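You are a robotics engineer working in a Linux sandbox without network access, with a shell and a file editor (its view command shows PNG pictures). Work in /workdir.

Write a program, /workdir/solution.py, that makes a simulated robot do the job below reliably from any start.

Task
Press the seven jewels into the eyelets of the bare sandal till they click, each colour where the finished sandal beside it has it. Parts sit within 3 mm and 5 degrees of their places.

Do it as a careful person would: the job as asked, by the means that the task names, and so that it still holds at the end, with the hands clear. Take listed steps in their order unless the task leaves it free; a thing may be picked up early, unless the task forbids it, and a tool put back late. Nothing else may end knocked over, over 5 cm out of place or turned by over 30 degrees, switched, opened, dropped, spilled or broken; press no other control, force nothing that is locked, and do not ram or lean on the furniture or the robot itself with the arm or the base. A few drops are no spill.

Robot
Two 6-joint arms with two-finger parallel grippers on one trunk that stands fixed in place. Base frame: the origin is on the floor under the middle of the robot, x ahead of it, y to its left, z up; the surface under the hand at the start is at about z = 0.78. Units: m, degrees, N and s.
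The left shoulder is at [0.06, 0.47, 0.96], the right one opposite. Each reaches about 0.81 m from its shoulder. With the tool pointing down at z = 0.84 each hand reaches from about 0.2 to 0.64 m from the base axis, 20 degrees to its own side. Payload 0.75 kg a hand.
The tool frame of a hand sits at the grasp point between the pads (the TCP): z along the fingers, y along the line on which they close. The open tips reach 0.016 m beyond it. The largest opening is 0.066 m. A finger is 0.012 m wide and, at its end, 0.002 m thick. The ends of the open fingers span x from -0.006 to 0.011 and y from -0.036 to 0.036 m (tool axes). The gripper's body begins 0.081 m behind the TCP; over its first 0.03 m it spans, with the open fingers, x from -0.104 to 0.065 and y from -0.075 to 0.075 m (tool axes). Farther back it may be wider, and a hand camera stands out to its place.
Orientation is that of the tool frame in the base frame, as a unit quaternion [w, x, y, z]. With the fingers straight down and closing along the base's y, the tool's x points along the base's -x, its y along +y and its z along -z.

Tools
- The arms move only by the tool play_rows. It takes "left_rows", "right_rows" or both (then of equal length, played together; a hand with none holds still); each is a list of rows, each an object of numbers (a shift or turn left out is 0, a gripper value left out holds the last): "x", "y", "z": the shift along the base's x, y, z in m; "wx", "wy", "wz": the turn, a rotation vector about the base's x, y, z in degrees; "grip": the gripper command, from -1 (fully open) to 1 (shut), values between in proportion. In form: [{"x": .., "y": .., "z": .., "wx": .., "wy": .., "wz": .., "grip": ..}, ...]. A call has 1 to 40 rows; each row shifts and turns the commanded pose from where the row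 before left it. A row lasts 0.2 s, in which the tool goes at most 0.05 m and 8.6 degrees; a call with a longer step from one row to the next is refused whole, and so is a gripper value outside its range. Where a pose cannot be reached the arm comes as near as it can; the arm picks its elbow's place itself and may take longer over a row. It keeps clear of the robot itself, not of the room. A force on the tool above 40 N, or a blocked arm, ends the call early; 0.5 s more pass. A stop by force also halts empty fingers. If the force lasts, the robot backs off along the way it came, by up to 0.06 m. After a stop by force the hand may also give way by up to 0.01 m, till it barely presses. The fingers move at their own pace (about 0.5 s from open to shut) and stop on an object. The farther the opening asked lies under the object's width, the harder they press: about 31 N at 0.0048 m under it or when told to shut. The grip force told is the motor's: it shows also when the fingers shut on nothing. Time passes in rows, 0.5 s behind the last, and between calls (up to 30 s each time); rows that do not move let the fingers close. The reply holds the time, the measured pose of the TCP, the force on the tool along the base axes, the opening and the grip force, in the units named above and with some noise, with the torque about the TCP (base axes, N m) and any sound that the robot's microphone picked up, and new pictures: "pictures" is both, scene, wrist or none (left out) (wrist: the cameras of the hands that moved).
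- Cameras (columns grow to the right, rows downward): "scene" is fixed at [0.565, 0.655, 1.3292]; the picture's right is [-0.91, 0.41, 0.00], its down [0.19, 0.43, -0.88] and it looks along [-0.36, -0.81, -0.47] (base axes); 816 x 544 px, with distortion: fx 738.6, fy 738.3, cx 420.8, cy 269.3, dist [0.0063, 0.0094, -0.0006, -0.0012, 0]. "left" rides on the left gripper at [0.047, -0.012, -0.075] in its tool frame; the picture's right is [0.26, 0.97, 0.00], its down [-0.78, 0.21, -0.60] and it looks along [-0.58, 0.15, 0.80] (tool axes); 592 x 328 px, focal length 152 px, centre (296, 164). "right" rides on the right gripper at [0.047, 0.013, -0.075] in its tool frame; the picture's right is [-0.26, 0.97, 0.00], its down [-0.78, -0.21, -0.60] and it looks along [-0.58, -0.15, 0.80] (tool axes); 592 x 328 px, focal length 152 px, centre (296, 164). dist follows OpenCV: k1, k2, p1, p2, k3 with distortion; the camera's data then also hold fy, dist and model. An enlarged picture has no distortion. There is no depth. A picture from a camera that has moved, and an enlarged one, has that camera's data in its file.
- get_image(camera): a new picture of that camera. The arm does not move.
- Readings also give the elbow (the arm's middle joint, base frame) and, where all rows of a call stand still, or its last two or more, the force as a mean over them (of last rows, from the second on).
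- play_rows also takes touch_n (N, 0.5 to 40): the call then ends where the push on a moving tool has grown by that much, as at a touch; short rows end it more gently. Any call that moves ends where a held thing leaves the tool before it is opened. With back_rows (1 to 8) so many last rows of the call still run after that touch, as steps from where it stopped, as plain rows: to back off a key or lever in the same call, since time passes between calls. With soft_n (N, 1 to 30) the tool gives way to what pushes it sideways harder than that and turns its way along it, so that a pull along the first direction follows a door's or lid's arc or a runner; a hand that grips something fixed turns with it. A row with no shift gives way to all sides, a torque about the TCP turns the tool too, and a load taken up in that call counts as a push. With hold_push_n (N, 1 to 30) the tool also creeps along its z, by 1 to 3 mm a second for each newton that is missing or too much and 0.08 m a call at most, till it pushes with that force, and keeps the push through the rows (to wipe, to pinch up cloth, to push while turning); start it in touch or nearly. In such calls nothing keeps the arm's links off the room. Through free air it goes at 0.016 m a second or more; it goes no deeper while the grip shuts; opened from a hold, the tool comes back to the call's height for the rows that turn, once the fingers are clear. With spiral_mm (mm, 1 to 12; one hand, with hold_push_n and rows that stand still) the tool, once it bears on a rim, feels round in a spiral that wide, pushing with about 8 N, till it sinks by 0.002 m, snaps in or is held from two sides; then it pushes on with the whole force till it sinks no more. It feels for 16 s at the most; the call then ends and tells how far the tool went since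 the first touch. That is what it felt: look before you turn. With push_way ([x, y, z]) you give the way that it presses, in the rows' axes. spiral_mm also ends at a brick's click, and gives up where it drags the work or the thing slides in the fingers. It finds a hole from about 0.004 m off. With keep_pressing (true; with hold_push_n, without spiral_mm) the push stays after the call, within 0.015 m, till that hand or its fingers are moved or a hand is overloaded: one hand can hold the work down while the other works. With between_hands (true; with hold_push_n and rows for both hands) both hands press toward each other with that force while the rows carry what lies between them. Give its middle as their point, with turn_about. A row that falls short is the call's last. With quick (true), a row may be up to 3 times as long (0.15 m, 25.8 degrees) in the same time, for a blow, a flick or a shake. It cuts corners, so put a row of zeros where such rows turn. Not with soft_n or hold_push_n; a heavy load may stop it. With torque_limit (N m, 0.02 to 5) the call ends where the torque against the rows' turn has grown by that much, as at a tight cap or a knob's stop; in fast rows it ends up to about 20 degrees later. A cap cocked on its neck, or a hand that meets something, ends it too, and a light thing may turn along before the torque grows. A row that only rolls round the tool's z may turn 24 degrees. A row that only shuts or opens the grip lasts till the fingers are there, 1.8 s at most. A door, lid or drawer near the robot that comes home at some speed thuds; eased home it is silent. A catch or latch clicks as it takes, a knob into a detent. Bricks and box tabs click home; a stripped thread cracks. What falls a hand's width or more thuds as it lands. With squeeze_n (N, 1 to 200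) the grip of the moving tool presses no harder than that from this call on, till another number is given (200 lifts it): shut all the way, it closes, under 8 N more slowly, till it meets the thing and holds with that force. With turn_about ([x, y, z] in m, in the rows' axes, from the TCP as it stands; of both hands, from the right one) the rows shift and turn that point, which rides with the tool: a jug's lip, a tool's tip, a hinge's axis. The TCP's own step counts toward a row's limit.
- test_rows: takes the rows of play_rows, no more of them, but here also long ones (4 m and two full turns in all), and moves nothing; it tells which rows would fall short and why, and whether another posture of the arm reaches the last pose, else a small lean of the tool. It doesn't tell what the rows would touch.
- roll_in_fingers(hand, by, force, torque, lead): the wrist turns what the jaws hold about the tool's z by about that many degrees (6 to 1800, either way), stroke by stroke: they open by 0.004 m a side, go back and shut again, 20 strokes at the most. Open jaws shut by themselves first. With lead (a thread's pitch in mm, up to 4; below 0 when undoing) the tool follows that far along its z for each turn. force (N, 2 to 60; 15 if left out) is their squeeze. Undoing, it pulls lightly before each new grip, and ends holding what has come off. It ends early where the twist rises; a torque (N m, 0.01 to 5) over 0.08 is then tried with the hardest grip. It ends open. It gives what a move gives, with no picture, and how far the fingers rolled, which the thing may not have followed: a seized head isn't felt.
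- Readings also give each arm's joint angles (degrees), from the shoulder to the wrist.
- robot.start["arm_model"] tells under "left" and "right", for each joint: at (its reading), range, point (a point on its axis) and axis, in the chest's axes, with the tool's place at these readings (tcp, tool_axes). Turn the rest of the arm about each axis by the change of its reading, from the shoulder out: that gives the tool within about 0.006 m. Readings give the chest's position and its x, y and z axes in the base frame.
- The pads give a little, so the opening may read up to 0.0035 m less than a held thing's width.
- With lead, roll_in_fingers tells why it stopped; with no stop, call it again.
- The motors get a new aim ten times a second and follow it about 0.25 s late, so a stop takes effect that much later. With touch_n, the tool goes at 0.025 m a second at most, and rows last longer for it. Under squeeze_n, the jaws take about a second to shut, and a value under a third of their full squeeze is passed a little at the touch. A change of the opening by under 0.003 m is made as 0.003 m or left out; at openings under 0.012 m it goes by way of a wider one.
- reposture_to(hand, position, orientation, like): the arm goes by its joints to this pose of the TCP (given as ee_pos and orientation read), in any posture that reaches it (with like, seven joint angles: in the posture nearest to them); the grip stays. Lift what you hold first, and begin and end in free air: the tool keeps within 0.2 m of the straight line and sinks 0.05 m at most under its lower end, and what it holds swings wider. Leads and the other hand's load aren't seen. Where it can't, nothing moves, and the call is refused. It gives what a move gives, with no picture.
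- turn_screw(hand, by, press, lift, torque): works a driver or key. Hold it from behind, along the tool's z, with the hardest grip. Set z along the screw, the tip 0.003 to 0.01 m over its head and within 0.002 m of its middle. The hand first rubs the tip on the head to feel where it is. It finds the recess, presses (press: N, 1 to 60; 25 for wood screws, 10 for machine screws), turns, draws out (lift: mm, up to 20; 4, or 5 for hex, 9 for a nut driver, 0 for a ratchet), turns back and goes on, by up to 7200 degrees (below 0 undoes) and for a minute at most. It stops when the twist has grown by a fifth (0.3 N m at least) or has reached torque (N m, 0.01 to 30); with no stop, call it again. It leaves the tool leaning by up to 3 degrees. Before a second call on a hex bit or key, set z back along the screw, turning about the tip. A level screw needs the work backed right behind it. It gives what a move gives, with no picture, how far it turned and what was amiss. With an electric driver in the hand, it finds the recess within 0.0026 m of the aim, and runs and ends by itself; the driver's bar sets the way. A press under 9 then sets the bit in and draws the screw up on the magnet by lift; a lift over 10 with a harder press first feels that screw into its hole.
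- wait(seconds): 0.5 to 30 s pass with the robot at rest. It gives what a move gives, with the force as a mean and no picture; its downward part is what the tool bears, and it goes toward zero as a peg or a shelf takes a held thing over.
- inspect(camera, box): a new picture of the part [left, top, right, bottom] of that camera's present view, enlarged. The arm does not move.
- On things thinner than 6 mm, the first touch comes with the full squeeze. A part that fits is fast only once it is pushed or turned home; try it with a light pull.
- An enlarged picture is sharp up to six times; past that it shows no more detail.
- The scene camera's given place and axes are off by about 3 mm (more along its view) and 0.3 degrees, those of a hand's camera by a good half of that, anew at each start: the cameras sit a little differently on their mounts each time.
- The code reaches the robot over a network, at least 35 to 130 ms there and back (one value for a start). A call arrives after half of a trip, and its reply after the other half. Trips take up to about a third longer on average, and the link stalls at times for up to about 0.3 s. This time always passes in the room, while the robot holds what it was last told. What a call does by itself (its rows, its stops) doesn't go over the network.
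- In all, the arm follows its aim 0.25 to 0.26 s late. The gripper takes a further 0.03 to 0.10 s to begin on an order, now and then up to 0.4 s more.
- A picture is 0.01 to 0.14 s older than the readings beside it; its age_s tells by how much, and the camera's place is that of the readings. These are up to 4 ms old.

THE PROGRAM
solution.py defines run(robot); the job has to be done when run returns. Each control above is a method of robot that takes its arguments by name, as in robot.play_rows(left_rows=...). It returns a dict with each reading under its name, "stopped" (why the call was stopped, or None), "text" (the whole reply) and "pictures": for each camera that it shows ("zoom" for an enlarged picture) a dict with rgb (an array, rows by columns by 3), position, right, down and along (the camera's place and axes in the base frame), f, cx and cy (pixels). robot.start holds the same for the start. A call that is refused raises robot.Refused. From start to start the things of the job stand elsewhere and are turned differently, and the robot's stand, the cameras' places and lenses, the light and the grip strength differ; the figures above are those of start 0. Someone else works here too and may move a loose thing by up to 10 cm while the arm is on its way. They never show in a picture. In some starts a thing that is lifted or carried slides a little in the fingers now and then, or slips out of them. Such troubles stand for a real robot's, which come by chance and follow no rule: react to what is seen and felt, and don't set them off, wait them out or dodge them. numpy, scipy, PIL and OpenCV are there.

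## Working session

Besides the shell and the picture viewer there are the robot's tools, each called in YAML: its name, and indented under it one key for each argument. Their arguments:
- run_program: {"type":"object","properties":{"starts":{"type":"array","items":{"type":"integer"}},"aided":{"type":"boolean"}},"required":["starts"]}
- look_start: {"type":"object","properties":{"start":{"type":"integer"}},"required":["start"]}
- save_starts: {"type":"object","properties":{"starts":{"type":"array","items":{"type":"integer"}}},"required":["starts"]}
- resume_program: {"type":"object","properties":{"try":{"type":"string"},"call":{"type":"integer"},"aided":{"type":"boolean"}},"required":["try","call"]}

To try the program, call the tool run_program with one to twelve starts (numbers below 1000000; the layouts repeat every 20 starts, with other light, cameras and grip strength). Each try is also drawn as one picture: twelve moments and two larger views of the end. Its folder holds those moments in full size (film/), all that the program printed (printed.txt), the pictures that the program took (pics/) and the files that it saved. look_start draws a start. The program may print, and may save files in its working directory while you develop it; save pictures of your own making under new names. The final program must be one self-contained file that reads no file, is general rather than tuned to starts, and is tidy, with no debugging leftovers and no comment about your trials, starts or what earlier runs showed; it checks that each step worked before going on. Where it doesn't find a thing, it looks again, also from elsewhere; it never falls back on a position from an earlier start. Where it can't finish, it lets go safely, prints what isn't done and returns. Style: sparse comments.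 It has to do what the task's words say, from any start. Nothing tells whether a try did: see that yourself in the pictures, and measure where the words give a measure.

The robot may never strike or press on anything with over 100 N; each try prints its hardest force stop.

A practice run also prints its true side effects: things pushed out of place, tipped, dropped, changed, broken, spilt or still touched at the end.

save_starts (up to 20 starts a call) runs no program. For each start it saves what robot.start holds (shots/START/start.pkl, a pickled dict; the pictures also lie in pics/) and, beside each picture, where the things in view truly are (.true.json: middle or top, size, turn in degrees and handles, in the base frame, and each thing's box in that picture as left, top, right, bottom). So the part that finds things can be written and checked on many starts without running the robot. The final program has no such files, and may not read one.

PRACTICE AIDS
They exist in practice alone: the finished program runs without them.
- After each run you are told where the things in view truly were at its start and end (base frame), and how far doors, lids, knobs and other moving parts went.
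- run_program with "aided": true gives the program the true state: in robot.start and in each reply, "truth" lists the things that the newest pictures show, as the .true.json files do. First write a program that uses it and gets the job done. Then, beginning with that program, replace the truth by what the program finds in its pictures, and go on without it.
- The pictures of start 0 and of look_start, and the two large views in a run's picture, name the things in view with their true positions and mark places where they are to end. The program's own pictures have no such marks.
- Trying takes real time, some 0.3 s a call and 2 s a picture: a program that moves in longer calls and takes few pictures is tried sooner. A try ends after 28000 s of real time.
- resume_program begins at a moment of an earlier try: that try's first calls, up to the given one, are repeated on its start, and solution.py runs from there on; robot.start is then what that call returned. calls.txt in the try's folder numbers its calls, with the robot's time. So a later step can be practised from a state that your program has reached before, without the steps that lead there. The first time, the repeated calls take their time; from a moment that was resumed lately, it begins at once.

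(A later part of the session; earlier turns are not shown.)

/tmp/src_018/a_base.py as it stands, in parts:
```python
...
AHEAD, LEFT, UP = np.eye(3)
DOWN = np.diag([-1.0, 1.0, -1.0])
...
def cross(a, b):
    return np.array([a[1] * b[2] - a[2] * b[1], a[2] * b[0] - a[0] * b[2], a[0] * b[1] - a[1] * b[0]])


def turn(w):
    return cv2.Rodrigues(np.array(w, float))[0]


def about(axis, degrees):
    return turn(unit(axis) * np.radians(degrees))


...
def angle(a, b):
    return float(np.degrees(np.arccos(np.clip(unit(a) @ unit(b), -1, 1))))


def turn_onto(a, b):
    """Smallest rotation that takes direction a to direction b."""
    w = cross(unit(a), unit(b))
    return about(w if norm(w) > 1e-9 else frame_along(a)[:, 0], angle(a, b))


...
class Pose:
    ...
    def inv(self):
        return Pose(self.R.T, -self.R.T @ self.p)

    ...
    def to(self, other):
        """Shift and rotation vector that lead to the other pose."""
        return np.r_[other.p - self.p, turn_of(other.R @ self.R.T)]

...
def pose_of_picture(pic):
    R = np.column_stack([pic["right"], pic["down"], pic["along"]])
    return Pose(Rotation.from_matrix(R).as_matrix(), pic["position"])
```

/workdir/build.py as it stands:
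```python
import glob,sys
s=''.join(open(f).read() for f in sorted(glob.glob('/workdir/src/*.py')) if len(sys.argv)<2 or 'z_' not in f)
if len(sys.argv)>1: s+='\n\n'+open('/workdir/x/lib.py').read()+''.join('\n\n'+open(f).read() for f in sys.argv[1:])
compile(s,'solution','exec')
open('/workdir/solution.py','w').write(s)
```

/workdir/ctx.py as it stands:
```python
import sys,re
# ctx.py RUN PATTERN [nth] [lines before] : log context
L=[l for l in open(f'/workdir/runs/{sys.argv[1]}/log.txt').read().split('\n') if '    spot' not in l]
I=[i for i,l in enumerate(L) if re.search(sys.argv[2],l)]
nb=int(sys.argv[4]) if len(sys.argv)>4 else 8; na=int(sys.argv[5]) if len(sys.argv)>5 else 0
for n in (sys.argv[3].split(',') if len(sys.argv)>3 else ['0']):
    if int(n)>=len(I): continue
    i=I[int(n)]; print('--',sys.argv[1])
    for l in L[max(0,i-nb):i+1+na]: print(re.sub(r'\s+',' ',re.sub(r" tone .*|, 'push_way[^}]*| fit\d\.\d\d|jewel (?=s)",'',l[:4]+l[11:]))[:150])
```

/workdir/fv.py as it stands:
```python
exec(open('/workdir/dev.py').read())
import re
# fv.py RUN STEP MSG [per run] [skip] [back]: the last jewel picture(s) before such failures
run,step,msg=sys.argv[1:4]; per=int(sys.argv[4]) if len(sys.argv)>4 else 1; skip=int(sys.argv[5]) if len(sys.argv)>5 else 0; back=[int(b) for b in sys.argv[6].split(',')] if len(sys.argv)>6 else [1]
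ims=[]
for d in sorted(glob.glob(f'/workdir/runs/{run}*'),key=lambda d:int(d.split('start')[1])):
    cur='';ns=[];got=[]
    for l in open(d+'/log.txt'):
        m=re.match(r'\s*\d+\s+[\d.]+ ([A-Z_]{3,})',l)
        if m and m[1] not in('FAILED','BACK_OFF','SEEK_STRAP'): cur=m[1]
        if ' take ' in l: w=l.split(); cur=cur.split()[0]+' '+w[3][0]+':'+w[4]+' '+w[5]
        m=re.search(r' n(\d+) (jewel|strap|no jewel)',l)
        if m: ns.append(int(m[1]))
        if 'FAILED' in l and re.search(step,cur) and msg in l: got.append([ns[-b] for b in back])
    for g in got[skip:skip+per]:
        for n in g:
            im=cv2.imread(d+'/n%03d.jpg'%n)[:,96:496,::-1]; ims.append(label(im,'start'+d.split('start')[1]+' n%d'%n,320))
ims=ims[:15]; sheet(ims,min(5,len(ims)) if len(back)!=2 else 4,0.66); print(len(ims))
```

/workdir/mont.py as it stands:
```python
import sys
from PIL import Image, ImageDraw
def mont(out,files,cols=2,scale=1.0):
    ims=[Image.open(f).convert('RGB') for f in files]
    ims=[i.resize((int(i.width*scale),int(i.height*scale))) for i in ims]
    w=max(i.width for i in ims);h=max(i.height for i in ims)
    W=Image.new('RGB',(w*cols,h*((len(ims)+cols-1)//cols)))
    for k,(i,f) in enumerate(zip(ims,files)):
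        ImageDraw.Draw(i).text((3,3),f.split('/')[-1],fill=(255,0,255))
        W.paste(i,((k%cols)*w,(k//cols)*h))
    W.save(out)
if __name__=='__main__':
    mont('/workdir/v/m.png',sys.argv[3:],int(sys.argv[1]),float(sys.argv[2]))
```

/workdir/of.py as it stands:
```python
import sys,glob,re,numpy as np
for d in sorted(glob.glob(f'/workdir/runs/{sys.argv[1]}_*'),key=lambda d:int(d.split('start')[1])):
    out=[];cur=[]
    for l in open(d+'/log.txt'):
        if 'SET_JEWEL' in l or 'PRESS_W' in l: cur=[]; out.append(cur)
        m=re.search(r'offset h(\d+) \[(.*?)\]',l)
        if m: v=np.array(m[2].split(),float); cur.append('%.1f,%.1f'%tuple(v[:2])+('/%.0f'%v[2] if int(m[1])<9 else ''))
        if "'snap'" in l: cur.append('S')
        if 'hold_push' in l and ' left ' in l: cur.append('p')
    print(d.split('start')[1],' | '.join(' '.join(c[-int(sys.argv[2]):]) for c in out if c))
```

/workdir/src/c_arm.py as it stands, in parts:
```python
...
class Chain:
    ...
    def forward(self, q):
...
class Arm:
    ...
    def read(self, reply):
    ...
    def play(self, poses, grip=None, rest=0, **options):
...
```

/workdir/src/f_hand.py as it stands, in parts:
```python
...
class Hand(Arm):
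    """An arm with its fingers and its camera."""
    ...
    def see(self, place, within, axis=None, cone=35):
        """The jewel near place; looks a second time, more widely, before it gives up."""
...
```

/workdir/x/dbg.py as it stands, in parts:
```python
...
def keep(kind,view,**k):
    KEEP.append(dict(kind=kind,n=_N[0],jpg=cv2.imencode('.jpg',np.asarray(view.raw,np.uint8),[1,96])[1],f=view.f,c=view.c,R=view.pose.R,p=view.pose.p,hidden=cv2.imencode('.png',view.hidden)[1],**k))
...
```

```bash
cd /workdir && python3 ctx.py 019_start17 "fingers' way" 0,3,4 14 0; python3 fv.py 019_start17 PICK "fingers' way" 10 0 1
```

```text
-- 019_start17
 312 n112 board s0.99 [439.6 110.5 799.9] [ 1.8 -0.01 -1. ]
 312 n113 survey [417. -74.5 795. ]
 312 n114 s0.83 at [ 322.1 -131.7 795.3] tilt 89 local [100.8 -55.8 228.8] [ 0.83 -0.55 -0.13]
 312 PICK right
 315 n115 s0.77 at [ 325.9 -139.6 779. ] tilt 97 local [-23.1 -4.4 130.2] [ 0.81 -0.58 0.11]
 316 n116 board s0.55 [441.8 102.2 805.8] [ 1.39 -7.18 -1.93]
 316 plan cost 11 tight 3 walls [(22, 11)]
 317 take right pin 102 open 11 tilt 5 want [17.5 0. 13.1] q [50. 35. 92. 2. 58. 13.]
 320 n117 s0.70 at [ 322.8 -141.2 786.2] tilt 91 local [27.2 2. 45.1] [0.99 0.04 0.11]
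 322 n118 s0.81 at [ 322.9 -141.6 786.5] tilt 92 local [20.3 -1.4 32.5] [ 0.98 -0. 0.22]
 324 n119 s0.79 at [ 323.2 -141.7 786.2] tilt 92 local [19.3 -0. 25.2] [0.98 0. 0.19]
 325 !! far off right [ -3.3 -1.9 -11.6] F [ -9.4 -13. 26. ]
 326 n120 s0.81 at [ 323.3 -141.5 786.2] tilt 92 local [19.5 -0.2 24.8] [0.98 0.01 0.19]
 326 misfit 4.36 blocked
 326 FAILED something is in the fingers' way
-- 019_start17
 364 BACK_OFF
 365 FETCH
 369 n138 board s0.99 [440. 110.9 801. ] [ 2.15 -0.1 -0.95]
 369 n139 survey [418.5 -80.2 795. ]
 369 PICK right
 372 n140 s0.85 at [ 399.2 -138.1 781.8] tilt 91 local [-40.6 -30.8 127.2] [-0.98 -0.2 0.02]
 373 n141 board s0.90 [440.4 104.8 802. ] [ 2.3 -0.62 -1.52]
 373 plan cost 77 tight 10 walls [(13, 14), (20, 8)]
 374 take right pin 102 open 11 tilt 11 want [17.5 -1.5 13.1] q [ 51. 33. 97. -14. 46. -109.]
 377 n142 s0.90 at [ 398. -139.7 785.1] tilt 93 local [24.4 -0. 51.1] [ 0.97 -0.01 0.23]
 379 n143 s0.93 at [ 398.4 -140.8 787.4] tilt 93 local [22.3 -0.2 29.4] [ 0.98 -0. 0.21]
 381 n144 s0.86 at [ 398.2 -140.4 787.3] tilt 93 local [17.7 -1.5 19.5] [ 0.98 -0. 0.21]
 383 n145 s0.86 at [ 398.4 -140.5 786.8] tilt 93 local [17.7 -0.6 17.6] [0.98 0.02 0.21]
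 383 misfit 1.39 blocked
 383 FAILED something is in the fingers' way
-- 019_start17
 493 n185 board s1.00 [440. 110.7 799.8] [ 1.82 0.01 -0.98]
 493 n186 survey [416.8 -74.1 795. ]
 493 n187 s0.78 at [ 321.8 -131.9 793.1] tilt 89 local [103.2 -56.1 231.2] [ 0.84 -0.53 -0.14]
 493 PICK right
 496 n188 s0.86 at [ 399.8 -137.1 783.4] tilt 90 local [-28. -7.8 122.9] [-0.97 -0.22 0. ]
 497 n189 board s0.96 [443.2 104.6 801.5] [ 2.15 -0.37 -1.65]
 497 plan cost 82 tight 14 walls [(13, 13), (20, 8)]
 498 take right pin 102 open 11 tilt 12 want [17.5 -1.5 13.1] q [ 51. 33. 97. -15. 46. -106.]
 501 n190 s0.88 at [ 398. -139.8 784.5] tilt 92 local [25.2 -0.1 52. ] [ 0.97 -0.03 0.23]
 503 n191 s0.91 at [ 398.4 -140.2 787.6] tilt 93 local [21.1 -0.4 29. ] [ 0.98 -0. 0.22]
 505 n192 s0.86 at [ 398.4 -140.4 787.4] tilt 92 local [18.5 1.9 24.6] [0.98 0. 0.2 ]
 506 !! far off right [ -0.6 -5.6 -10.9] F [-13.9 -11.2 22.9]
 507 n193 s0.87 at [ 398.7 -140.7 786.9] tilt 92 local [16.5 4.5 24.5] [0.98 0.01 0.22]
 507 misfit 5.27 blocked
 507 FAILED something is in the fingers' way
10
```

View /workdir/v/m.png

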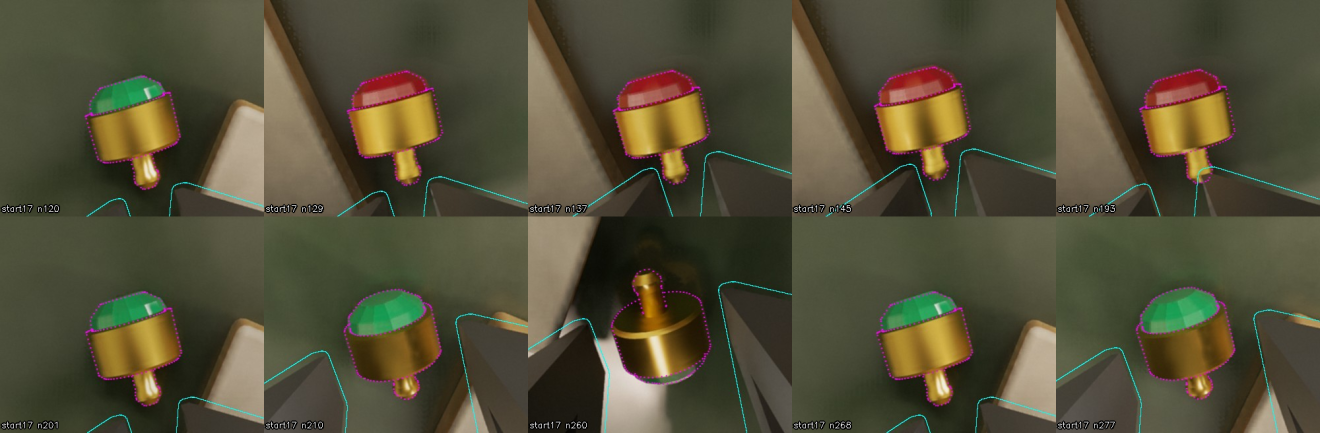

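```bash
cd /workdir && d=runs/019_start17; python3 mont.py 3 0.75 $d/n112.jpg $d/n116.jpg $d/n141.jpg $d/n189.jpg $d/n197.jpg $d/n206.jpg; grep -E "n(196|197|205|206) " $d/log.txt | cut -c1-150; cat x/lib.py; cat dev.py | head -50
```

```text
 515  860.4   n196 jewel s0.77 fit0.79 at [ 325.9 -139.5  779.2] tilt 96 local [-24.3  -5.2 131.5] [ 0.8  -0.58  0.1 ] tone [ 52. 131.  72.]
 516  860.4   n197 board s0.54 [442.1 102.5 806.6] [ 1.43 -7.3  -1.89]
 534  891.8   n205 jewel s0.76 fit0.78 at [ 325.5 -139.8  779.4] tilt 96 local [-26.8  -8.9 131.9] [ 0.81 -0.57  0.09] tone [ 53. 131.  71.]
 535  891.8   n206 board s0.55 [443.4 102.4 798.3] [ 0.68 -5.35 -2.05]
import pickle,os
np.set_printoptions(precision=2,suppress=True,linewidth=200)
DOWN_=np.diag([-1.,1,-1])
LOG=[];_N=[0]
def save(): pickle.dump(LOG,open('log.pkl','wb'))
def note(view,items,text):
    im=np.ascontiguousarray(np.clip(view.raw,0,255).astype(np.uint8)).copy()
    for outline,pose in items:
        X,T,w=outline(pose.inv()(view.pose.p))
        for u in view.project(pose(X)): cv2.circle(im,(int((u[0]-.5)*16),int((u[1]-.5)*16)),9,(255,0,255),-1,cv2.LINE_AA,4)
    im[cv2.morphologyEx(view.hidden,cv2.MORPH_GRADIENT,np.ones((2,2)))>0]=(0,255,255)
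    text='%d %s'%(_N[0],text)
    cv2.putText(im,text,(2,14),0,0.5,(0,0,0),3); cv2.putText(im,text,(2,14),0,0.5,(255,255,255),1)
    cv2.imwrite('n%03d.jpg'%_N[0],im[...,::-1],[1,90]); _N[0]+=1
def show(tag,h,r):
    extra={k:v for k,v in r.items() if not k.startswith(('left_','right_','chest','text','time','pictures','truth','stopped'))}
    print(tag,h.side,h.pose.p*1e3,'w',h.width,r[h.side+'_finger_force'],'F',h.force,r['stopped'],extra)
class Spy:
    def __init__(s,robot): s._r=robot; s.n=0; s.t=0; s.last=robot.start
    def __getattr__(s,name):
        f=getattr(s._r,name)
        if name in('start','Refused'): return f
        def g(**k):
            r=f(**k); s.n+=1; s.t=r.get('time',s.t); s.last=r
            odd={a:b for a,b in r.items() if a=='heard' or 'reach' in a or (a=='stopped' and b)}
            if odd: print('   !!',s.n,name,odd)
            return r
        return g
import glob,pickle,sys
for _f in sorted(glob.glob('/workdir/src/*.py')): exec(compile(open(_f).read(),_f,'exec'))
np.set_printoptions(precision=2,suppress=True,linewidth=200)
def qm(q): return Rotation.from_quat([q[1],q[2],q[3],q[0]]).as_matrix()
def mkview(p,pose=None): return View(p['rgb'],p['f'],(p['cx'],p['cy']),pose or pose_of_picture(p))
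def draw(view,outline,pose,im=None,col=(255,0,255),k=1):
    im=np.clip(view.raw,0,255).astype(np.uint8).copy() if im is None else im
    X,T,w=outline(pose.inv()(view.pose.p))
    for u in view.project(pose(X)): cv2.circle(im,(int((u[0]*k-.5)*16),int((u[1]*k-.5)*16)),10,col,-1,cv2.LINE_AA,4)
    return im
def sheet(ims,cols,scale=1,out='/workdir/v/m.png'):
    h=max(i.shape[0] for i in ims);w=max(i.shape[1] for i in ims)
    W=np.zeros((h*((len(ims)+cols-1)//cols),w*cols,3),np.uint8)
    for k,i in enumerate(ims): W[k//cols*h:k//cols*h+i.shape[0],k%cols*w:k%cols*w+i.shape[1]]=np.clip(i if i.ndim==3 else i[...,None],0,255)
    if scale!=1: W=cv2.resize(W,None,fx=scale,fy=scale,interpolation=cv2.INTER_AREA)
    cv2.imwrite(out,W[...,::-1])
def label(im,s,y=12):
    im=np.ascontiguousarray(im); cv2.putText(im,s,(2,y),0,0.42,(0,0,0),3); cv2.putText(im,s,(2,y),0,0.42,(255,255,255),1); return im
import json,time
def kview(k):
    v=View(cv2.imdecode(k['jpg'],1),k['f'],k['c'],Pose(k['R'],k['p'])); v.hidden=cv2.imdecode(k['hidden'],0); return v
def truth(s):
    T={(t['name'],tuple(t['centre'])):t for f in glob.glob(f'/workdir/shots/{s}/pics/*.true.json') for t in json.load(open(f))['things']}
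    T=list(T.values())
    B=[t['centre'] for t in T if t['name']=='sandal board']+[np.add(t['centre'],[.062,-.07,-.03]) for t in T if t['name']=='bare sandal']+[np.add(t['centre'],[-.062,-.07,-.037]) for t in T if t['name']=='finished sandal']
    return np.array(B[0] if B else [.39,-.05,.792]),[t for t in T if 'jewel' in t['name']],T
```

View /workdir/v/m.png

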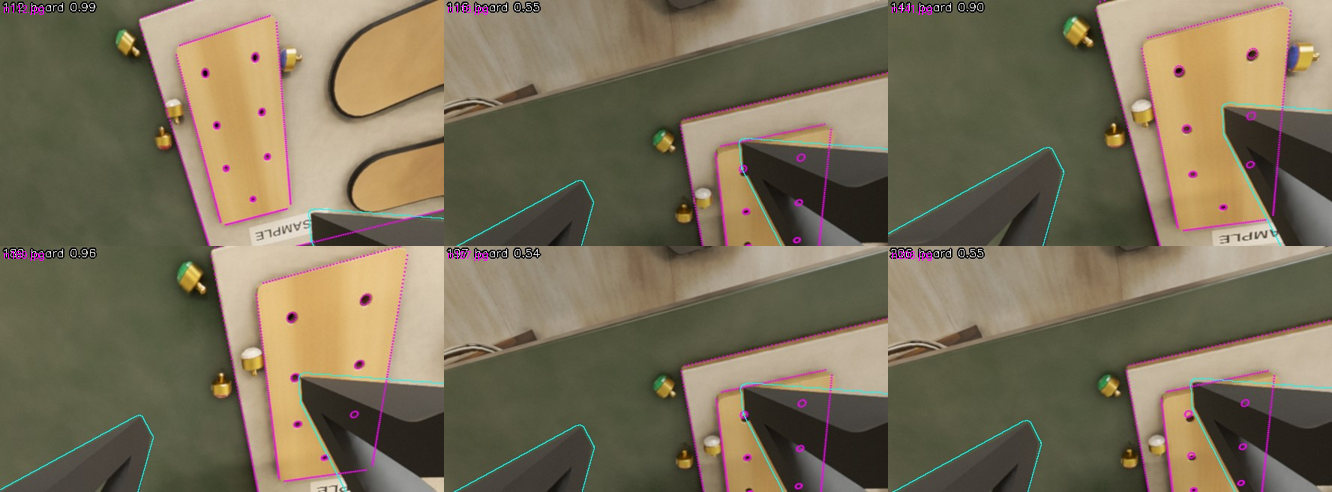

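```bash
cd /workdir && grep -E "take |FAILED|PICK|LAY|plan cost|SET_J|PRESS|REVIEW|PULL|HAND_O|snap|pop|hold_push|filled" runs/019_start16/log.txt | awk '{$2="";print}' | sed -E "s/, 'push_way[^}]*//; s/want .*//; s/ +/ /g" | cut -c1-120 | head -120
```

```text
18 PICK right
22 plan cost 9 tight 0 walls [(30, 8)]
23 take right pin 102 open 15 tilt 7 
39 HAND_OVER
47 take left cup 0 open 28 tilt 51 
61 SET_JEWEL
78 left grip None {'hold_push_n': 13} w 14.7 F [-2.85 2.78 13.33] [396.6 137.7 862.8]
79 left grip None {'hold_push_n': 16} w 14.7 F [-3.16 2.92 17.08] [397.6 137.1 860.3]
81 REVIEW
86 filled oooxooo
86 PRESS_WITH_TIPS
95 !! play_rows {'heard': 'snap'}
95 left grip None {'hold_push_n': 13} w 0.0 F [-2.3 1.68 14.87] [395.1 138.3 874.4]
100 PICK right
104 plan cost 21 tight 0 walls []
105 take right pin 102 open 15 tilt 11 
121 HAND_OVER
129 take left cup 0 open 28 tilt 52 
147 SET_JEWEL
163 left grip None {'hold_push_n': 13} w 14.7 F [-3.6 3.9 14.38] [382.8 105.3 863.3]
164 left grip None {'hold_push_n': 16} w 14.7 F [-4.38 4.35 17. ] [384.1 102.9 858.9]
166 REVIEW
171 filled xooCooo
171 PRESS_WITH_TIPS
186 left grip None {'hold_push_n': 13} w 0.0 F [ 0.25 -1.63 11.52] [385.4 97.9 877. ]
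187 left grip None {'hold_push_n': 18} w 0.0 F [-2.51 1.32 19.44] [385.9 97.4 876.9]
188 REVIEW
193 filled xooCooo
193 PRESS_WITH_TIPS
202 !! play_rows {'heard': 'snap'}
202 left grip None {'hold_push_n': 13} w 0.0 F [ 0.45 -1.25 14.81] [381.9 101.5 876.3]
207 PICK right
211 plan cost 47 tight 0 walls [(7, -2)]
212 take right pin 179 open 15 tilt 1 
228 HAND_OVER
236 FAILED the jewel is not where it was
237 HAND_OVER
245 FAILED the jewel is not where it was
246 HAND_OVER
254 FAILED the jewel is not where it was
255 LAY right
270 PICK right
274 plan cost 27 tight 0 walls []
275 take right pin 102 open 15 tilt 17 
291 HAND_OVER
299 take left cup 0 open 28 tilt 50 
313 SET_JEWEL
334 left grip None {'hold_push_n': 13} w 14.7 F [-2.98 3.35 14.25] [418.7 99.6 864.5]
335 left grip None {'hold_push_n': 16} w 14.7 F [-2.15 2.65 16.9 ] [419.6 99.1 861.4]
337 REVIEW
342 filled CxoCooo
342 PRESS_WITH_TIPS
351 !! play_rows {'heard': 'snap'}
351 left grip None {'hold_push_n': 13} w 0.0 F [ 0.52 -1.59 12.84] [415.6 100.6 876.3]
357 PICK right
361 plan cost 26 tight 0 walls []
362 take right pin 144 open 15 tilt 1 
378 HAND_OVER
386 FAILED the jewel is not where it was
387 HAND_OVER
395 take left cup 0 open 28 tilt 72 
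409 SET_JEWEL
419 FAILED the pin missed the eyelet
420 SET_JEWEL
432 left grip None {'hold_push_n': 13} w 14.7 F [-3.37 3.88 15.04] [358.2 99.4 864.2]
433 !! play_rows {'heard': 'snap'}
433 left grip None {'hold_push_n': 16} w 14.7 F [-3.64 3.75 16.79] [359. 99.3 859.4]
440 PICK right
444 plan cost 150 tight 0 walls []
445 take right cup -42 open 24 tilt 42 
458 LAY right
472 PICK right
476 plan cost 7 tight 0 walls []
477 take right pin 102 open 15 tilt 9 
499 HAND_OVER
506 take left cup 0 open 28 tilt 52 
520 SET_JEWEL
533 left grip None {'hold_push_n': 13} w 14.7 F [-6.14 7.01 14.2 ] [373.9 65. 864.2]
534 left grip None {'hold_push_n': 16} w 14.7 F [-3.83 3.61 17.4 ] [375.6 63.9 861.3]
536 REVIEW
541 filled CCCCoox
541 PRESS_WITH_TIPS
554 left grip None {'hold_push_n': 13} w 0.0 F [ 2.01 -4.26 9.7 ] [373.6 59.7 875.3]
555 left grip None {'hold_push_n': 18} w 0.0 F [ 0.37 -4.58 14.01] [373.4 54.8 852.1]
556 !! play_rows {'heard': 'pop'}
556 REVIEW
566 filled xxxxoox
566 PRESS_WITH_TIPS
577 left grip None {'hold_push_n': 13} w 0.0 F [-4.64 4.26 14.95] [390.1 141.7 876.8]
578 left grip None {'hold_push_n': 18} w 0.0 F [-6.2 5.27 19.7 ] [390.5 141.5 876.8]
579 REVIEW
583 filled xxxxoox
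583 PRESS_WITH_TIPS
592 left grip None {'hold_push_n': 13} w 0.0 F [-1.87 1.13 15.11] [418.4 136.3 876.9]
593 left grip None {'hold_push_n': 18} w 0.0 F [-1.3 0.8 19.96] [418.9 136.1 876.8]
594 REVIEW
598 filled xxxxoox
598 PRESS_WITH_TIPS
609 left grip None {'hold_push_n': 13} w 0.0 F [-1.5 0.84 14.98] [363.5 145.8 875.6]
610 left grip None {'hold_push_n': 18} w 0.0 F [-2.79 1.95 19.94] [363.8 145.6 875.5]
611 REVIEW
615 filled xxxxoox
615 PRESS_WITH_TIPS
630 !! play_rows {'heard': 'snap'}
630 left grip None {'hold_push_n': 13} w 0.0 F [-1.02 0.68 14.76] [414.6 168.4 875.2]
631 PRESS_WITH_TIPS
640 !! play_rows {'heard': 'snap'}
640 left grip None {'hold_push_n': 13} w 0.0 F [-0.67 0.96 15.14] [371.1 113.8 878.9]
645 PICK right
649 plan cost 150 tight 0 walls []
650 take right cup -42 open 24 tilt 42 
663 LAY right
677 PICK right
681 plan cost 71 tight 0 walls []
682 take right cup 54 open 24 tilt 2 
695 LAY right
709 PICK right
713 plan cost 9 tight 0 walls []
714 take right pin 102 open 15 tilt 11 
732 HAND_OVER
```

```bash
cd /workdir && python3 ctx.py 019_start16 "hold_push" 0,2,3 9 9 | grep -v "support\|eyelet\|tones\|seat fit" | cut -c1-135
```

```text
-- 019_start16
 73 n28 strap s0.89 [376.9 110.4 846.5] [ 1.53 -6.04 -3.44] ooooooo
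 73 offset h11 [0.1 0.8 9.6] F [ 9.4 -9.5 -1.7] held [ 3.7 1.1 16.4]
 75 n29 strap s0.90 [377.1 110.6 846.2] [ 1.59 -6.08 -3.39] ooooooo
 75 offset h11 [-0.4 0.6 9.4] F [ 5.7 -6.9 -3.4] held [ 3.7 0.9 16.7]
 77 n30 strap s0.89 [376. 110. 846.9] [ 1.77 -6.16 -3.54] ooooooo
 77 offset h0 [ 1.2 1.6 -0. ] F [ 1.4 -0.4 3.3] held [ 3.2 1. 17.8]
 78 left grip None {'hold_push_n': 13} w 14.7 F [-2.85 2.78 13.33] [396.6 137.7 862.8]
 79 left grip None {'hold_push_n': 16} w 14.7 F [-3.16 2.92 17.08] [397.6 137.1 860.3]
 81 REVIEW
 85 n31 strap s0.87 [386.3 111.3 846.3] [ 1.48 -6.35 -2.4 ] oooxooo
 86 bare oooxooo
-- 019_start16
 87 left grip 1 {} w 0.0 F [-4.29 5.14 -0.39] [397. 104.1 940.5]
 89 n32 strap s0.89 [382.2 112. 846. ] [ 3.12 -6.37 -2.74] oooxooo
 91 n33 strap s0.84 [379.3 111.1 845.6] [ 2.47 -6.03 -3.22] oooxooo
 91 offset h15 [ 2.6 2. 16.2] F [-0.5 -0.2 3.6] held None
 93 n34 strap s0.83 [377.8 110.5 845.8] [ 2.04 -6.18 -3.3 ] oooxooo
 93 offset h5 [ 0.3 -0.1 5. ] F [ 1.2 -0.5 4.3] held None
 95 !! play_rows {'heard': 'snap'}
 95 left grip None {'hold_push_n': 13} w 0.0 F [-2.3 1.68 14.87] [395.1 138.3 874.4]
 96 FETCH
 100 n35 board s0.95 [426.1 12. 807. ] [ 4.28 2.87 -0.64]
 100 n36 survey [ 405.9 -172.3 795. ]
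 100 n37 s0.91 at [ 309.9 -166.4 790.5] tilt 92 local [103.9 5.4 248.9] [0.51 0.86 0.04]
 100 PICK right
 103 n38 s0.91 at [ 366.8 -277.6 781.3] tilt 91 local [-32.2 -11.7 130.7] [-0.92 0.4 0.03]
 104 n39 board s0.51 [439.8 -0.2 803.3] [ 1.68 4.1 -2.34]
 104 plan cost 21 tight 0 walls []
 105 take right pin 102 open 15 tilt 11 want [17.5 0. 13.1] q [ 34. 15. 130. -5. 24. -166.]
-- 019_start16
 158 n59 strap s0.90 [379.2 108.8 847.1] [ 1.71 -6.04 -3.45] oooxooo
 158 offset h11 [ 0. 1.3 11.2] F [ 4.6 -7.5 -4.1] held [ 3.3 0. 12. ]
 160 n60 strap s0.90 [379.2 108.7 847.2] [ 1.6 -6.14 -3.47] oooxooo
 160 offset h11 [ 0. 0.7 11.6] F [ 3.4 -2.9 -2.9] held [ 3.3 0. 12. ]
 162 n61 strap s0.94 [378.4 108.6 847.1] [ 1.24 -6.22 -3.67] oooxooo
 162 offset h0 [ 0.8 -0.8 2.1] F [-3.5 4.3 4.9] held [ 3.4 0.1 11.8]
 163 left grip None {'hold_push_n': 13} w 14.7 F [-3.6 3.9 14.38] [382.8 105.3 863.3]
 164 left grip None {'hold_push_n': 16} w 14.7 F [-4.38 4.35 17. ] [384.1 102.9 858.9]
 166 REVIEW
 170 n62 strap s0.86 [388.2 106.6 846.6] [ 2.06 -5.53 -3.25] xooxooo
 171 bare xooxooo
```

```bash
cd /workdir && head -30 x/e12.py; sed -n 74,82p runs/019_start16/calls.txt | cut -c1-200; python3 of.py 019 3 | cut -c1-420
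```

```text
def at(p,R,depth): return Pose(R,p-R@np.array([PAD,0,TIP-depth]))
def see(h,p,within,tag,axis=None,cone=180):
    v=h.look(p,within+0.014); J=find_jewel(v,p,within,axis,cone)
    loc=v.tool.inv()*J.pose
    note(v,[(jewel_outline,J.pose)],f'{tag} s{J.score:.2f} {loc.p*1e3}'); print(tag,round(J.score,2),'local',loc.p*1e3,loc.z); J.local=loc
    return J
def approach(h,p,Rf,depth,tag,axis=None,cone=180):
    J=None
    for back,within in((0.04,0.016),(0.02,0.008)):
        R=Rf(J); h.move(at(p,R,depth-back)); J=see(h,p,within,tag,axis,cone); p=J.pose.p; axis,cone=J.pose.z,30
    R=Rf(J); g=at(p,R,depth)
    h.move(at(p,R,depth-0.008)); r=h.move(g); print('err',h.pose.to(g)[:3]*1e3)
    J=see(h,p,0.005,tag+' in',axis,cone)
    r=h.play([],grip=1,rest=3); show('shut',h,r)
    return J
def insert(h,strap,filled,k,hows):
  for how in hows:
    J=see(h,h.pose([PAD,0,TIP-0.002]),0.005,'held',-h.pose.z,25); loc=J.local
    def goal(hgt):
        R=turn_onto(DOWN_@loc.z,strap.z)@DOWN_
        return Pose(R,strap(EYELETS[k]+SEAT+[0,0,hgt+0.007])-R@loc.p)
    for hgt,within in((0.03,0.014),(0.012,0.006),(0.003,0.004)):
        h.move(goal(hgt)); v=h.look(strap.p,0.042); v.hide((v.tool*loc)(np.vstack([circle((0,0,z),0.008,12)[0] for z in(-.005,.007)])))
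        strap,s=fit_strap(v,strap,filled,within,0.06); 
    def tell(tag,r):
        r=h.robot.get_image(camera='scene'); c=np.array([.328,.272])+EYELETS[k][:2]
        t=min((t for t in r['truth'] if 'jewel' in t['name']),key=lambda t:norm(t['centre'][:2]-c)); sd=[t for t in r['truth'] if t['name']=='bare sandal']
        print(tag,((strap.inv()*h.pose*loc).p-EYELETS[k])*1e3,h.force,h.width,t['centre'],t['tilt'],t['foot_top_z'],sd[0]['centre'])
    print('== how',how)
    h.move(goal(0.0005),rest=1); h.move(goal(-0.004),rest=1); tell('down',h.move(goal(-0.007),rest=2))
74 115.2 s play_rows
75 115.3 s inspect
76 117.0 s play_rows
77 117.1 s inspect
78 120.4 s play_rows
79 123.5 s play_rows
80 124.7 s play_rows
81 126.7 s play_rows
82 127.9 s play_rows
0 -0.0,-0.4/2 S p | -0.1,-0.6/3 S p | 0.6,-0.7/1 S p | 0.7,-0.2/1 S p | 1.0,-0.2/1 S p | 0.2,-0.8/2 S p | -0.1,0.2/2 S p
2 p S p | p S p | 0.2,-0.1/1 S p | -0.1,-0.3/2 S p | 0.4,-1.7 1.0,-0.2 1.0,-1.0/6 | 0.5,-1.4 -0.2,0.3 1.7,1.6/7 | -0.1,-0.5/2 S p | p S p | p S p
3 0.5,-0.5/-0 S p | -0.3,-0.4/2 S p | 0.1,-0.2/1 S p | 0.6,-0.1/1 S p | -0.7,-0.3/2 S p | 0.5,0.4/1 S p | -0.2,-0.4/2 S p
5 0.1,-0.6/2 S p | 1.7,-0.2/-0 S p | -0.0,-1.1/2 S p | -0.4,-0.3/1 S p | -0.2,-0.7/3 S p | 0.7,-0.0/0 S p | -0.2,-0.1/2 S p
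6 0.8,-1.2/1 S p | 1.2,-0.8/1 S p | -0.4,-0.3/2 S p | -0.1,0.3/1 S p | 2.3,-0.3/-3 S p | 0.9,-0.4/0 S p | -1.8,0.7 -0.4,0.0 1.2,-1.0/6 | 0.5,-0.9/3 S p
8 -0.4,-0.7/3 S p | -1.6,-0.7 -0.8,0.3 -0.2,0.4/10 | -0.7,-0.8/4 S p | 0.0,-0.4/2 S p | -0.5,0.2/2 S p | 0.1,0.5/1 S p | -2.3,1.2 -0.6,3.0 -0.8,-0.9/9 | 0.5,-0.2/-0 S p | -3.4,-1.8 -1.8,0.2 -5.4,-0.2/9 | -0.1,-0.0/1 S p
9 0.2,0.9 0.8,0.0 -1.0,-1.6/6 | p S p | 0.3,-0.2/2 S p | -0.9,-1.0 0.2,-0.3 1.6,-1.5/7 | 0.5,-0.6/2 S p | -1.3,-0.4/3 S p | p S p | -0.1,0.6/2 S p | p S p
11 p S p | -0.6,-0.1/3 S p | 1.0,0.7/-0 S p | 0.1,0.6/2 S p | 0.5,-0.1/-0 S p | 1.8,1.2 -1.1,0.4 4.0,-0.4/8 | -0.8,-0.1/2 S p | -0.2,-0.3/1 S p
12 1.2,0.2/-0 S p | 1.0,0.2/1 S p | 1.0,-0.0/-0 S p | 1.9,1.0 -1.3,1.0 -2.5,-1.9/7 | 0.3,-0.0/2 S p | -0.4,-0.1/3 S p | 0.1,-0.3/2 S p | p S p
15 0.8,-0.1/1 S p | -0.2,-0.4/2 S p | 1.6,1.3 -2.1,-1.3 -1.6,-3.2/10 | -0.4,-0.0/2 S p | 1.1,0.8/-0 S p | 0.5,0.1/2 S p | -0.3,0.1/3 S p | -0.2,-0.2/1 S p
16 1.2,1.6/-0 p p | 0.3,-0.1/5 S p | 0.8,-0.8/2 p p | -0.4,0.4/4 p p | 0.2,0.5/5 S p | 0.5,-0.6/3 p p | 0.4,-0.3/3 S p | 3.5,4.0 -0.5,0.2 4.1,-1.7/7 | p S p | -0.1,-0.5/2 p p | -0.0,-0.9/4 p p | -0.2,-0.5/4 p p | 0.8,-0.2/6 p p | 1.1,0.3/5 p p | 2.2,-0.5/6 S p | 0.7,0.5/5 S p | -0.2,-1.8/2 p p | 0.2,1.1/5 S p
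17 0.4,-0.3/1 S p | 0.4,-0.4/2 S p | 0.8,-0.9/2 S p | 0.7,0.2/2 S p | -0.3,-0.1/2 S p
```

```bash
cd /workdir && grep -n "shots\|arm_model" x/*.py e*.py exlib.py | head; python3 - <<'E'
import pickle
for s in (0,2,8,16,17):
    L=open(f'runs/019_start{s}/log.txt').read().split('\n')
    print(s,[l.split('w ')[1][:4] for l in L if 'left grip 1' in l and '200' in l][:7])
st=pickle.load(open('shots/16/start.pkl','rb')); print(st.keys()); print(st['arm_model']['left'])
E
ls runs/019_start16 | grep -v "^n[0-9]"
```

```text
0 ['14.5', '14.7', '14.7', '14.7', '14.7', '14.4', '14.4']
2 ['14.6', '14.6', '14.6', '14.3', '14.3', '14.6', '14.6']
8 ['14.4', '14.8', '14.8', '14.8', '14.8', '14.8', '14.4']
16 ['15.0', '14.7', '14.7', '15.0', '14.7', '14.7']
17 ['14.7', '14.6', '14.7', '14.6', '14.7']
dict_keys(['stopped', 'text', 'time', 'left_ee_pos', 'left_orientation', 'left_contact_force', 'left_moment', 'left_gripper_width', 'left_finger_force', 'left_joint angles', 'left_elbow', 'right_ee_pos', 'right_orientation', 'right_contact_force', 'right_moment', 'right_gripper_width', 'right_finger_force', 'right_joint angles', 'right_elbow', 'chest position', 'chest axes', 'pictures', 'arm_model'])
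{'at': [64.16, 37.91, 0.0, 42.26, 0.1, 100.81, 63.9], 'range': [[-175.0, 175.0], [-104.0, 70.0], [0.0, 0.0], [2.0, 178.0], [-175.0, 175.0], [-105.0, 126.0], [-175.0, 175.0]], 'point': [[0.06, 0.47, -0.048], [0.06, 0.47, 0.0], [0.06, 0.47, 0.0], [0.1608, 0.2618, 0.2001], [0.2467, 0.0845, 0.2343], [0.2896, -0.0042, 0.2513], [0.2887, -0.0027, 0.1466]], 'axis': [[0.0, 0.0, -1.0], [0.9, 0.4358, 0.0], [0.0, 0.0, 0.0], [0.9, 0.4358, 0.0], [-0.4294, 0.8868, -0.1707], [0.9002, 0.4356, -0.0018], [0.009, -0.0146, 0.9999]], 'slides': [False, False, False, False, False, False, False], 'tcp': [0.2879, -0.0013, 0.0516], 'tool_axes': [[-1.0, 0.004, 0.0083], [0.0041, 0.9999, 0.0146], [-0.0082, 0.0146, -0.9999]]}
calls.txt
film
film.png
keep.pkl
log.txt
pics
printed.txt
solution.py
```

```bash
cd /workdir && cat > rx.py <<'E'
# rx.py START x/exp.py : build a resume experiment with the start's arm model embedded
import sys,pickle,base64,subprocess,numpy as np
st=pickle.load(open(f'/workdir/shots/{int(sys.argv[1])%20}/start.pkl','rb')) if len(sys.argv)<4 else pickle.load(open(sys.argv[3],'rb'))
for p in st['pictures'].values(): p['rgb']=None
for p in st['pictures'].values():
    for k in p: p[k]=np.asarray(p[k]).tolist() if p[k] is not None else None
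open('/workdir/x/_st.py','w').write('ST=%r\n'%{k:v for k,v in st.items() if k!='text'}+'''
class Res:
    def __init__(s,robot):
        s._r=robot; s.start=dict(ST); s.now=robot.start
        for p in s.start['pictures'].values(): p['rgb']=np.zeros((328,592,3),np.uint8)
    def __getattr__(s,n): return getattr(s._r,n)
def hands(robot):
    r=Res(robot); snd=[]; H=[Hand(r,a,snd) for a in('left','right')]
    now=robot.wait(seconds=0.5)
    for h in H: h.read(now)
    return H
''')
subprocess.run(['python3','/workdir/build.py','x/_st.py',sys.argv[2]])
E
cat > x/e13.py <<'E'
KP=np.array([45.,148,130,20,20,20])
def run(robot):
    h,_=hands(robot); p0=h.pose
    def tell(tag):
        print(tag,'d',(h.pose.p-p0.p)*1e3,'rot',np.degrees(p0.to(h.pose)[3:]),'F',h.force,'q',np.degrees(h.q),[s for s in h.sounds if s]); h.sounds.clear()
    tell('start')
    loc=Pose(DOWN,(0.0035,0.001,0.0178))
    def held():
        j=h.see(h.pose(loc.p),0.006,-h.pose.z); print('   held',j.local.p*1e3,j.local.z,round(j.score,2))
    held()
    for f in (7,10,13,16,19,22):
        pose,J=h.chain.forward(h.q)
        Jw=J[:3]+np.cross(J[3:].T,-0.2*pose.z).T
        want=-f*pose.z
        dq=np.r_[-(Jw.T@(want-h.force))[:3]/KP[:3],0,0,0]
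        h.play([h.chain.forward(h.q+s*dq)[0] for s in (0,.5,1)],rest=3)
        tell('f%d'%f); held()
E
python3 rx.py 16 x/e13.py
```

```text
(no output)
```

resume_program:
  try: "019_start16"
  call: 77

```text
start 16: the program ran to its end; ended at 130 s after 14 calls; force stops 0; side effects: js sandal is still touched; js jewel4 is still touched; picture: runs/020_start16/film.png
truly, at the start (base frame, m): red jewel middle [0.373, -0.283, 0.788], turned 26.0 degrees; white jewel middle [0.365, -0.106, 0.802], turned 71.0 degrees; white jewel middle [0.444, -0.273, 0.788], turned 26.0 degrees; green jewel middle [0.329, -0.18, 0.8], turned 32.0 degrees; green jewel middle [0.487, -0.271, 0.788], turned 14.0 degrees; blue jewel middle [0.4, -0.143, 0.807], turned -90.0 degrees; blue jewel middle [0.44, -0.143, 0.807], turned -90.0 degrees; bare sandal middle [0.378, 0.07, 0.822], turned 90.0 degrees; sandal board middle [0.44, 0.0, 0.792], turned -90.0 degrees; finished sandal middle [0.502, 0.07, 0.829], turned 90.0 degrees; middle bench drawer middle [0.456, 0.02, 0.662], slid to 0.0 (shut 0.0, open 0.33); right small cupboard door middle [0.824, -0.419, 1.002], turned to 0.0 degrees (shut 0.0, open 112.0); right bench drawer middle [0.456, -0.487, 0.662], slid to 0.0 (shut 0.0, open 0.33); olive duster middle [0.656, 0.134, 0.793], its own corners [[0.718, 0.196, 0.781], [0.599, 0.175, 0.782], [0.599, 0.105, 0.782], [0.72, 0.099, 0.782]], 36% lying open
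truly, at the end (base frame, m): red jewel middle [0.373, -0.283, 0.788], turned 26.0 degrees; white jewel middle [0.365, -0.106, 0.802], turned 71.0 degrees; white jewel middle [0.444, -0.273, 0.788], turned 26.0 degrees; green jewel middle [0.329, -0.18, 0.8], turned 32.0 degrees; green jewel middle [0.392, 0.154, 0.847], turned -99.0 degrees; blue jewel middle [0.4, -0.143, 0.807], turned -90.0 degrees; blue jewel middle [0.44, -0.143, 0.807], turned -90.0 degrees; bare sandal middle [0.38, 0.074, 0.82], turned 92.0 degrees; finished sandal middle [0.502, 0.07, 0.829], turned 90.0 degrees; sandal board middle [0.44, 0.0, 0.792], turned -90.0 degrees; middle bench drawer middle [0.456, 0.02, 0.662], slid to 0.0 (shut 0.0, open 0.33); olive duster middle [0.656, 0.134, 0.793], its own corners [[0.718, 0.196, 0.781], [0.599, 0.175, 0.782], [0.599, 0.105, 0.782], [0.72, 0.099, 0.782]], 36% lying open; school shoe middle [0.671, 0.275, 0.815], turned 4.0 degrees; school shoe middle [0.669, 0.385, 0.815], turned 4.0 degrees; tie of the olive duster middle [0.755, 0.13, 0.782]; right bench drawer middle [0.456, -0.487, 0.662], slid to 0.0 (shut 0.0, open 0.33)
truly, parts that move: middle bench drawer slides from 0 (shut) to 330 (open) mm: 0 at the start, 0 to 0 on the way, 0 at the end; right small cupboard door turns from 0 (shut) to 112 (open) degrees: 0 at the start, 0 to 0 on the way, 0 at the end; right bench drawer slides from 0 (shut) to 330 (open) mm: 0 at the start, 0 to 0 on the way, 0 at the end; left bench drawer slides from 0 (shut) to 330 (open) mm: 0 at the start, 0 to 0 on the way, 0 at the end; left small cupboard door turns from 0 (shut) to 112 (open) degrees: 0 at the start, 0 to 0 on the way, 0 at the end
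start d [0. 0. 0.] rot [0. 0. 0.] F [ 0.55 -0.04  3.6 ] q [48.4  27.1  89.19 -9.86 61.01 49.71] []
   held [ 2.1   0.26 13.53] [-0.  0. -1.] 0.83
f7 d [ 1.1  3.4 -4.7] rot [0.31 0.09 0.49] F [-0.64 -1.27  4.74] q [ 48.07  27.46  89.61 -10.02  60.54  50.01] []
   held [ 2.23  0.16 13.18] [-0. -0. -1.] 0.89
f10 d [ 1.   3.5 -6.2] rot [0.31 0.21 0.49] F [-2.97  1.54 12.64] q [48.07 27.67 89.51 -9.98 60.59 50.  ] []
   held [ 2.23  0.14 12.74] [-0.  0. -1.] 0.93
f13 d [ 1.   3.7 -6.3] rot [0.45 0.21 0.16] F [-0.06 -3.16 13.63] q [ 48.04  27.68  89.53 -10.01  60.6   49.67] []
   held [ 2.22  0.13 12.66] [ 0. -0. -1.] 0.91
f16 d [ 1.1  3.8 -8.1] rot [0.45 0.33 0.28] F [ 0.87 -4.85 16.54] q [48.   27.86 89.58 -9.96 60.47 49.72] []
   held [ 2.26  0.09 11.65] [-0.  0. -1.] 0.88
f19 d [  0.9   4.4 -12.5] rot [0.68 0.67 0.3 ] F [-0.54 -3.65 18.1 ] q [47.92 28.38 89.61 -9.86 60.29 49.63] ['snap']
   held [2.31 0.06 9.55] [ 0.  0. -1.] 0.86
f22 d [  1.    4.7 -13.4] rot [0.67 0.89 0.54] F [ 0.86 -6.54 21.95] q [47.83 28.47 89.68 -9.72 60.22 49.72] []
   held [2.38 0.05 8.8 ] [-0. -0. -1.] 0.83
```

```bash
cd /workdir && cat > t3.py <<'E'
exec(open('dev.py').read())
import re
rows=[]
for d in sorted(glob.glob('runs/019_*'),key=lambda d:int(d.split('start')[1])):
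    s=int(d.split('start')[1]); K={k['n']:k for k in pickle.load(open(d+'/keep.pkl','rb')) if 'n' in k}
    st=pickle.load(open(f'shots/{s}/start.pkl','rb'))
    w,x,y,z=st['right_orientation']; given=Pose(Rotation.from_quat([x,y,z,w]).as_matrix(),st['right_ee_pos']).inv()*pose_of_picture(st['pictures']['right'])
    L=open(d+'/log.txt').read().split('\n'); cur='';B=[];S=[];side='';sv=None
    for i,l in enumerate(L):
        m=re.search(r'n(\d+) board s([\d.]+) \[(.*?)\] \[(.*?)\]',l)
        if m and float(m[2])>0.9 and int(m[1])+1 in K and K[int(m[1])+1]['kind']=='survey' and K[int(m[1])+1]['place'][1]<0.06:
            k=K[int(m[1])+1]; B.append(np.array(m[4].split(),float)); sv=(turn(np.radians(B[-1]))[:,2],k['R']@given.R.T,k['p'])
        m=re.search(r'strap s([\d.]+) \[(.*?)\] \[(.*?)\]',l)
        if m and float(m[1])>0.8: S.append(np.array(m[3].split(),float))
        if 'take right' in l and sv:
            ns=[int(m[1]) for m in (re.search(r'n(\d+) jewel',x) for x in L[i+1:i+4]) if m]
            if len(ns)<3: continue
            k=K[ns[2]]; a=k['JR'][:,2]; R=k['R']@given.R.T
            if abs(a[2])<0.2 and k['score']>0.8:
                az=lambda p:np.degrees(np.arctan2(p[1]+0.47,p[0]-0.06))
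                nb=about(UP,az(k['p'])-az(sv[2]))@sv[0]; nt=R@sv[1].T@sv[0]; nt=turn_onto(R@sv[1].T@UP,UP)@nt
                rows.append((s,*np.degrees([a[2],a@nb,a@nt]),angle(R[:,2],-UP)))
    B=np.array(B);S=np.array(S)
    print(s,'board',np.median(B,0),B.std(0),'strap',np.median(S,0)[:2],S.std(0)[:2])
r=np.array(rows); print(len(r),'rms raw, base-fixed, tool-fixed',np.sqrt((r[:,1:4]**2).mean(0)),'mean',r[:,1:4].mean(0),'med abs',np.median(np.abs(r[:,1:4]),0))
E
python3 t3.py
```

```text
0 board [ 2.04 -0.57  0.39] [0.25 0.23 0.03] strap [ 0.19 -2.18] [0.47 0.37]
2 board [-0.74  0.39  5.41] [0.28 0.2  0.1 ] strap [ 3.   -2.02] [0.2 0.5]
3 board [ 1.96  1.54 -1.35] [0.09 0.08 0.03] strap [2.15 1.65] [0.37 0.34]
5 board [ 4.88  3.7  -0.66] [0.1  0.12 0.06] strap [-0.66  0.9 ] [0.35 0.53]
6 board [ 0.98  3.64 -3.83] [0.05 0.13 0.18] strap [-1.99  2.31] [0.33 0.21]
8 board [3.77 2.53 1.08] [0.18 0.2  0.06] strap [ 1.56 -1.73] [0.38 0.76]
9 board [ 1.   -1.96  2.19] [0.22 0.23 0.02] strap [-0.51  0.41] [0.19 0.35]
11 board [ 2.26 -1.33 -5.09] [0.21 0.55 0.24] strap [-2.65  0.98] [0.28 0.61]
12 board [-2.75 -3.    3.84] [0.04 0.13 0.22] strap [-1.93 -1.25] [0.3  0.51]
15 board [-0.33 -1.28  0.55] [0.12 0.35 0.03] strap [-0.87 -1.53] [0.41 0.5 ]
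16 board [ 4.01  3.06 -0.82] [0.32 0.34 0.14] strap [ 1.99 -5.99] [0.52 0.49]
17 board [ 1.97  0.01 -0.97] [0.32 0.42 0.11] strap [-3.07  1.19] [0.44 0.5 ]
107 rms raw, base-fixed, tool-fixed [2.04 1.62 2.8 ] mean [-0.49 -0.87 -0.98] med abs [1.57 1.07 1.8 ]
```

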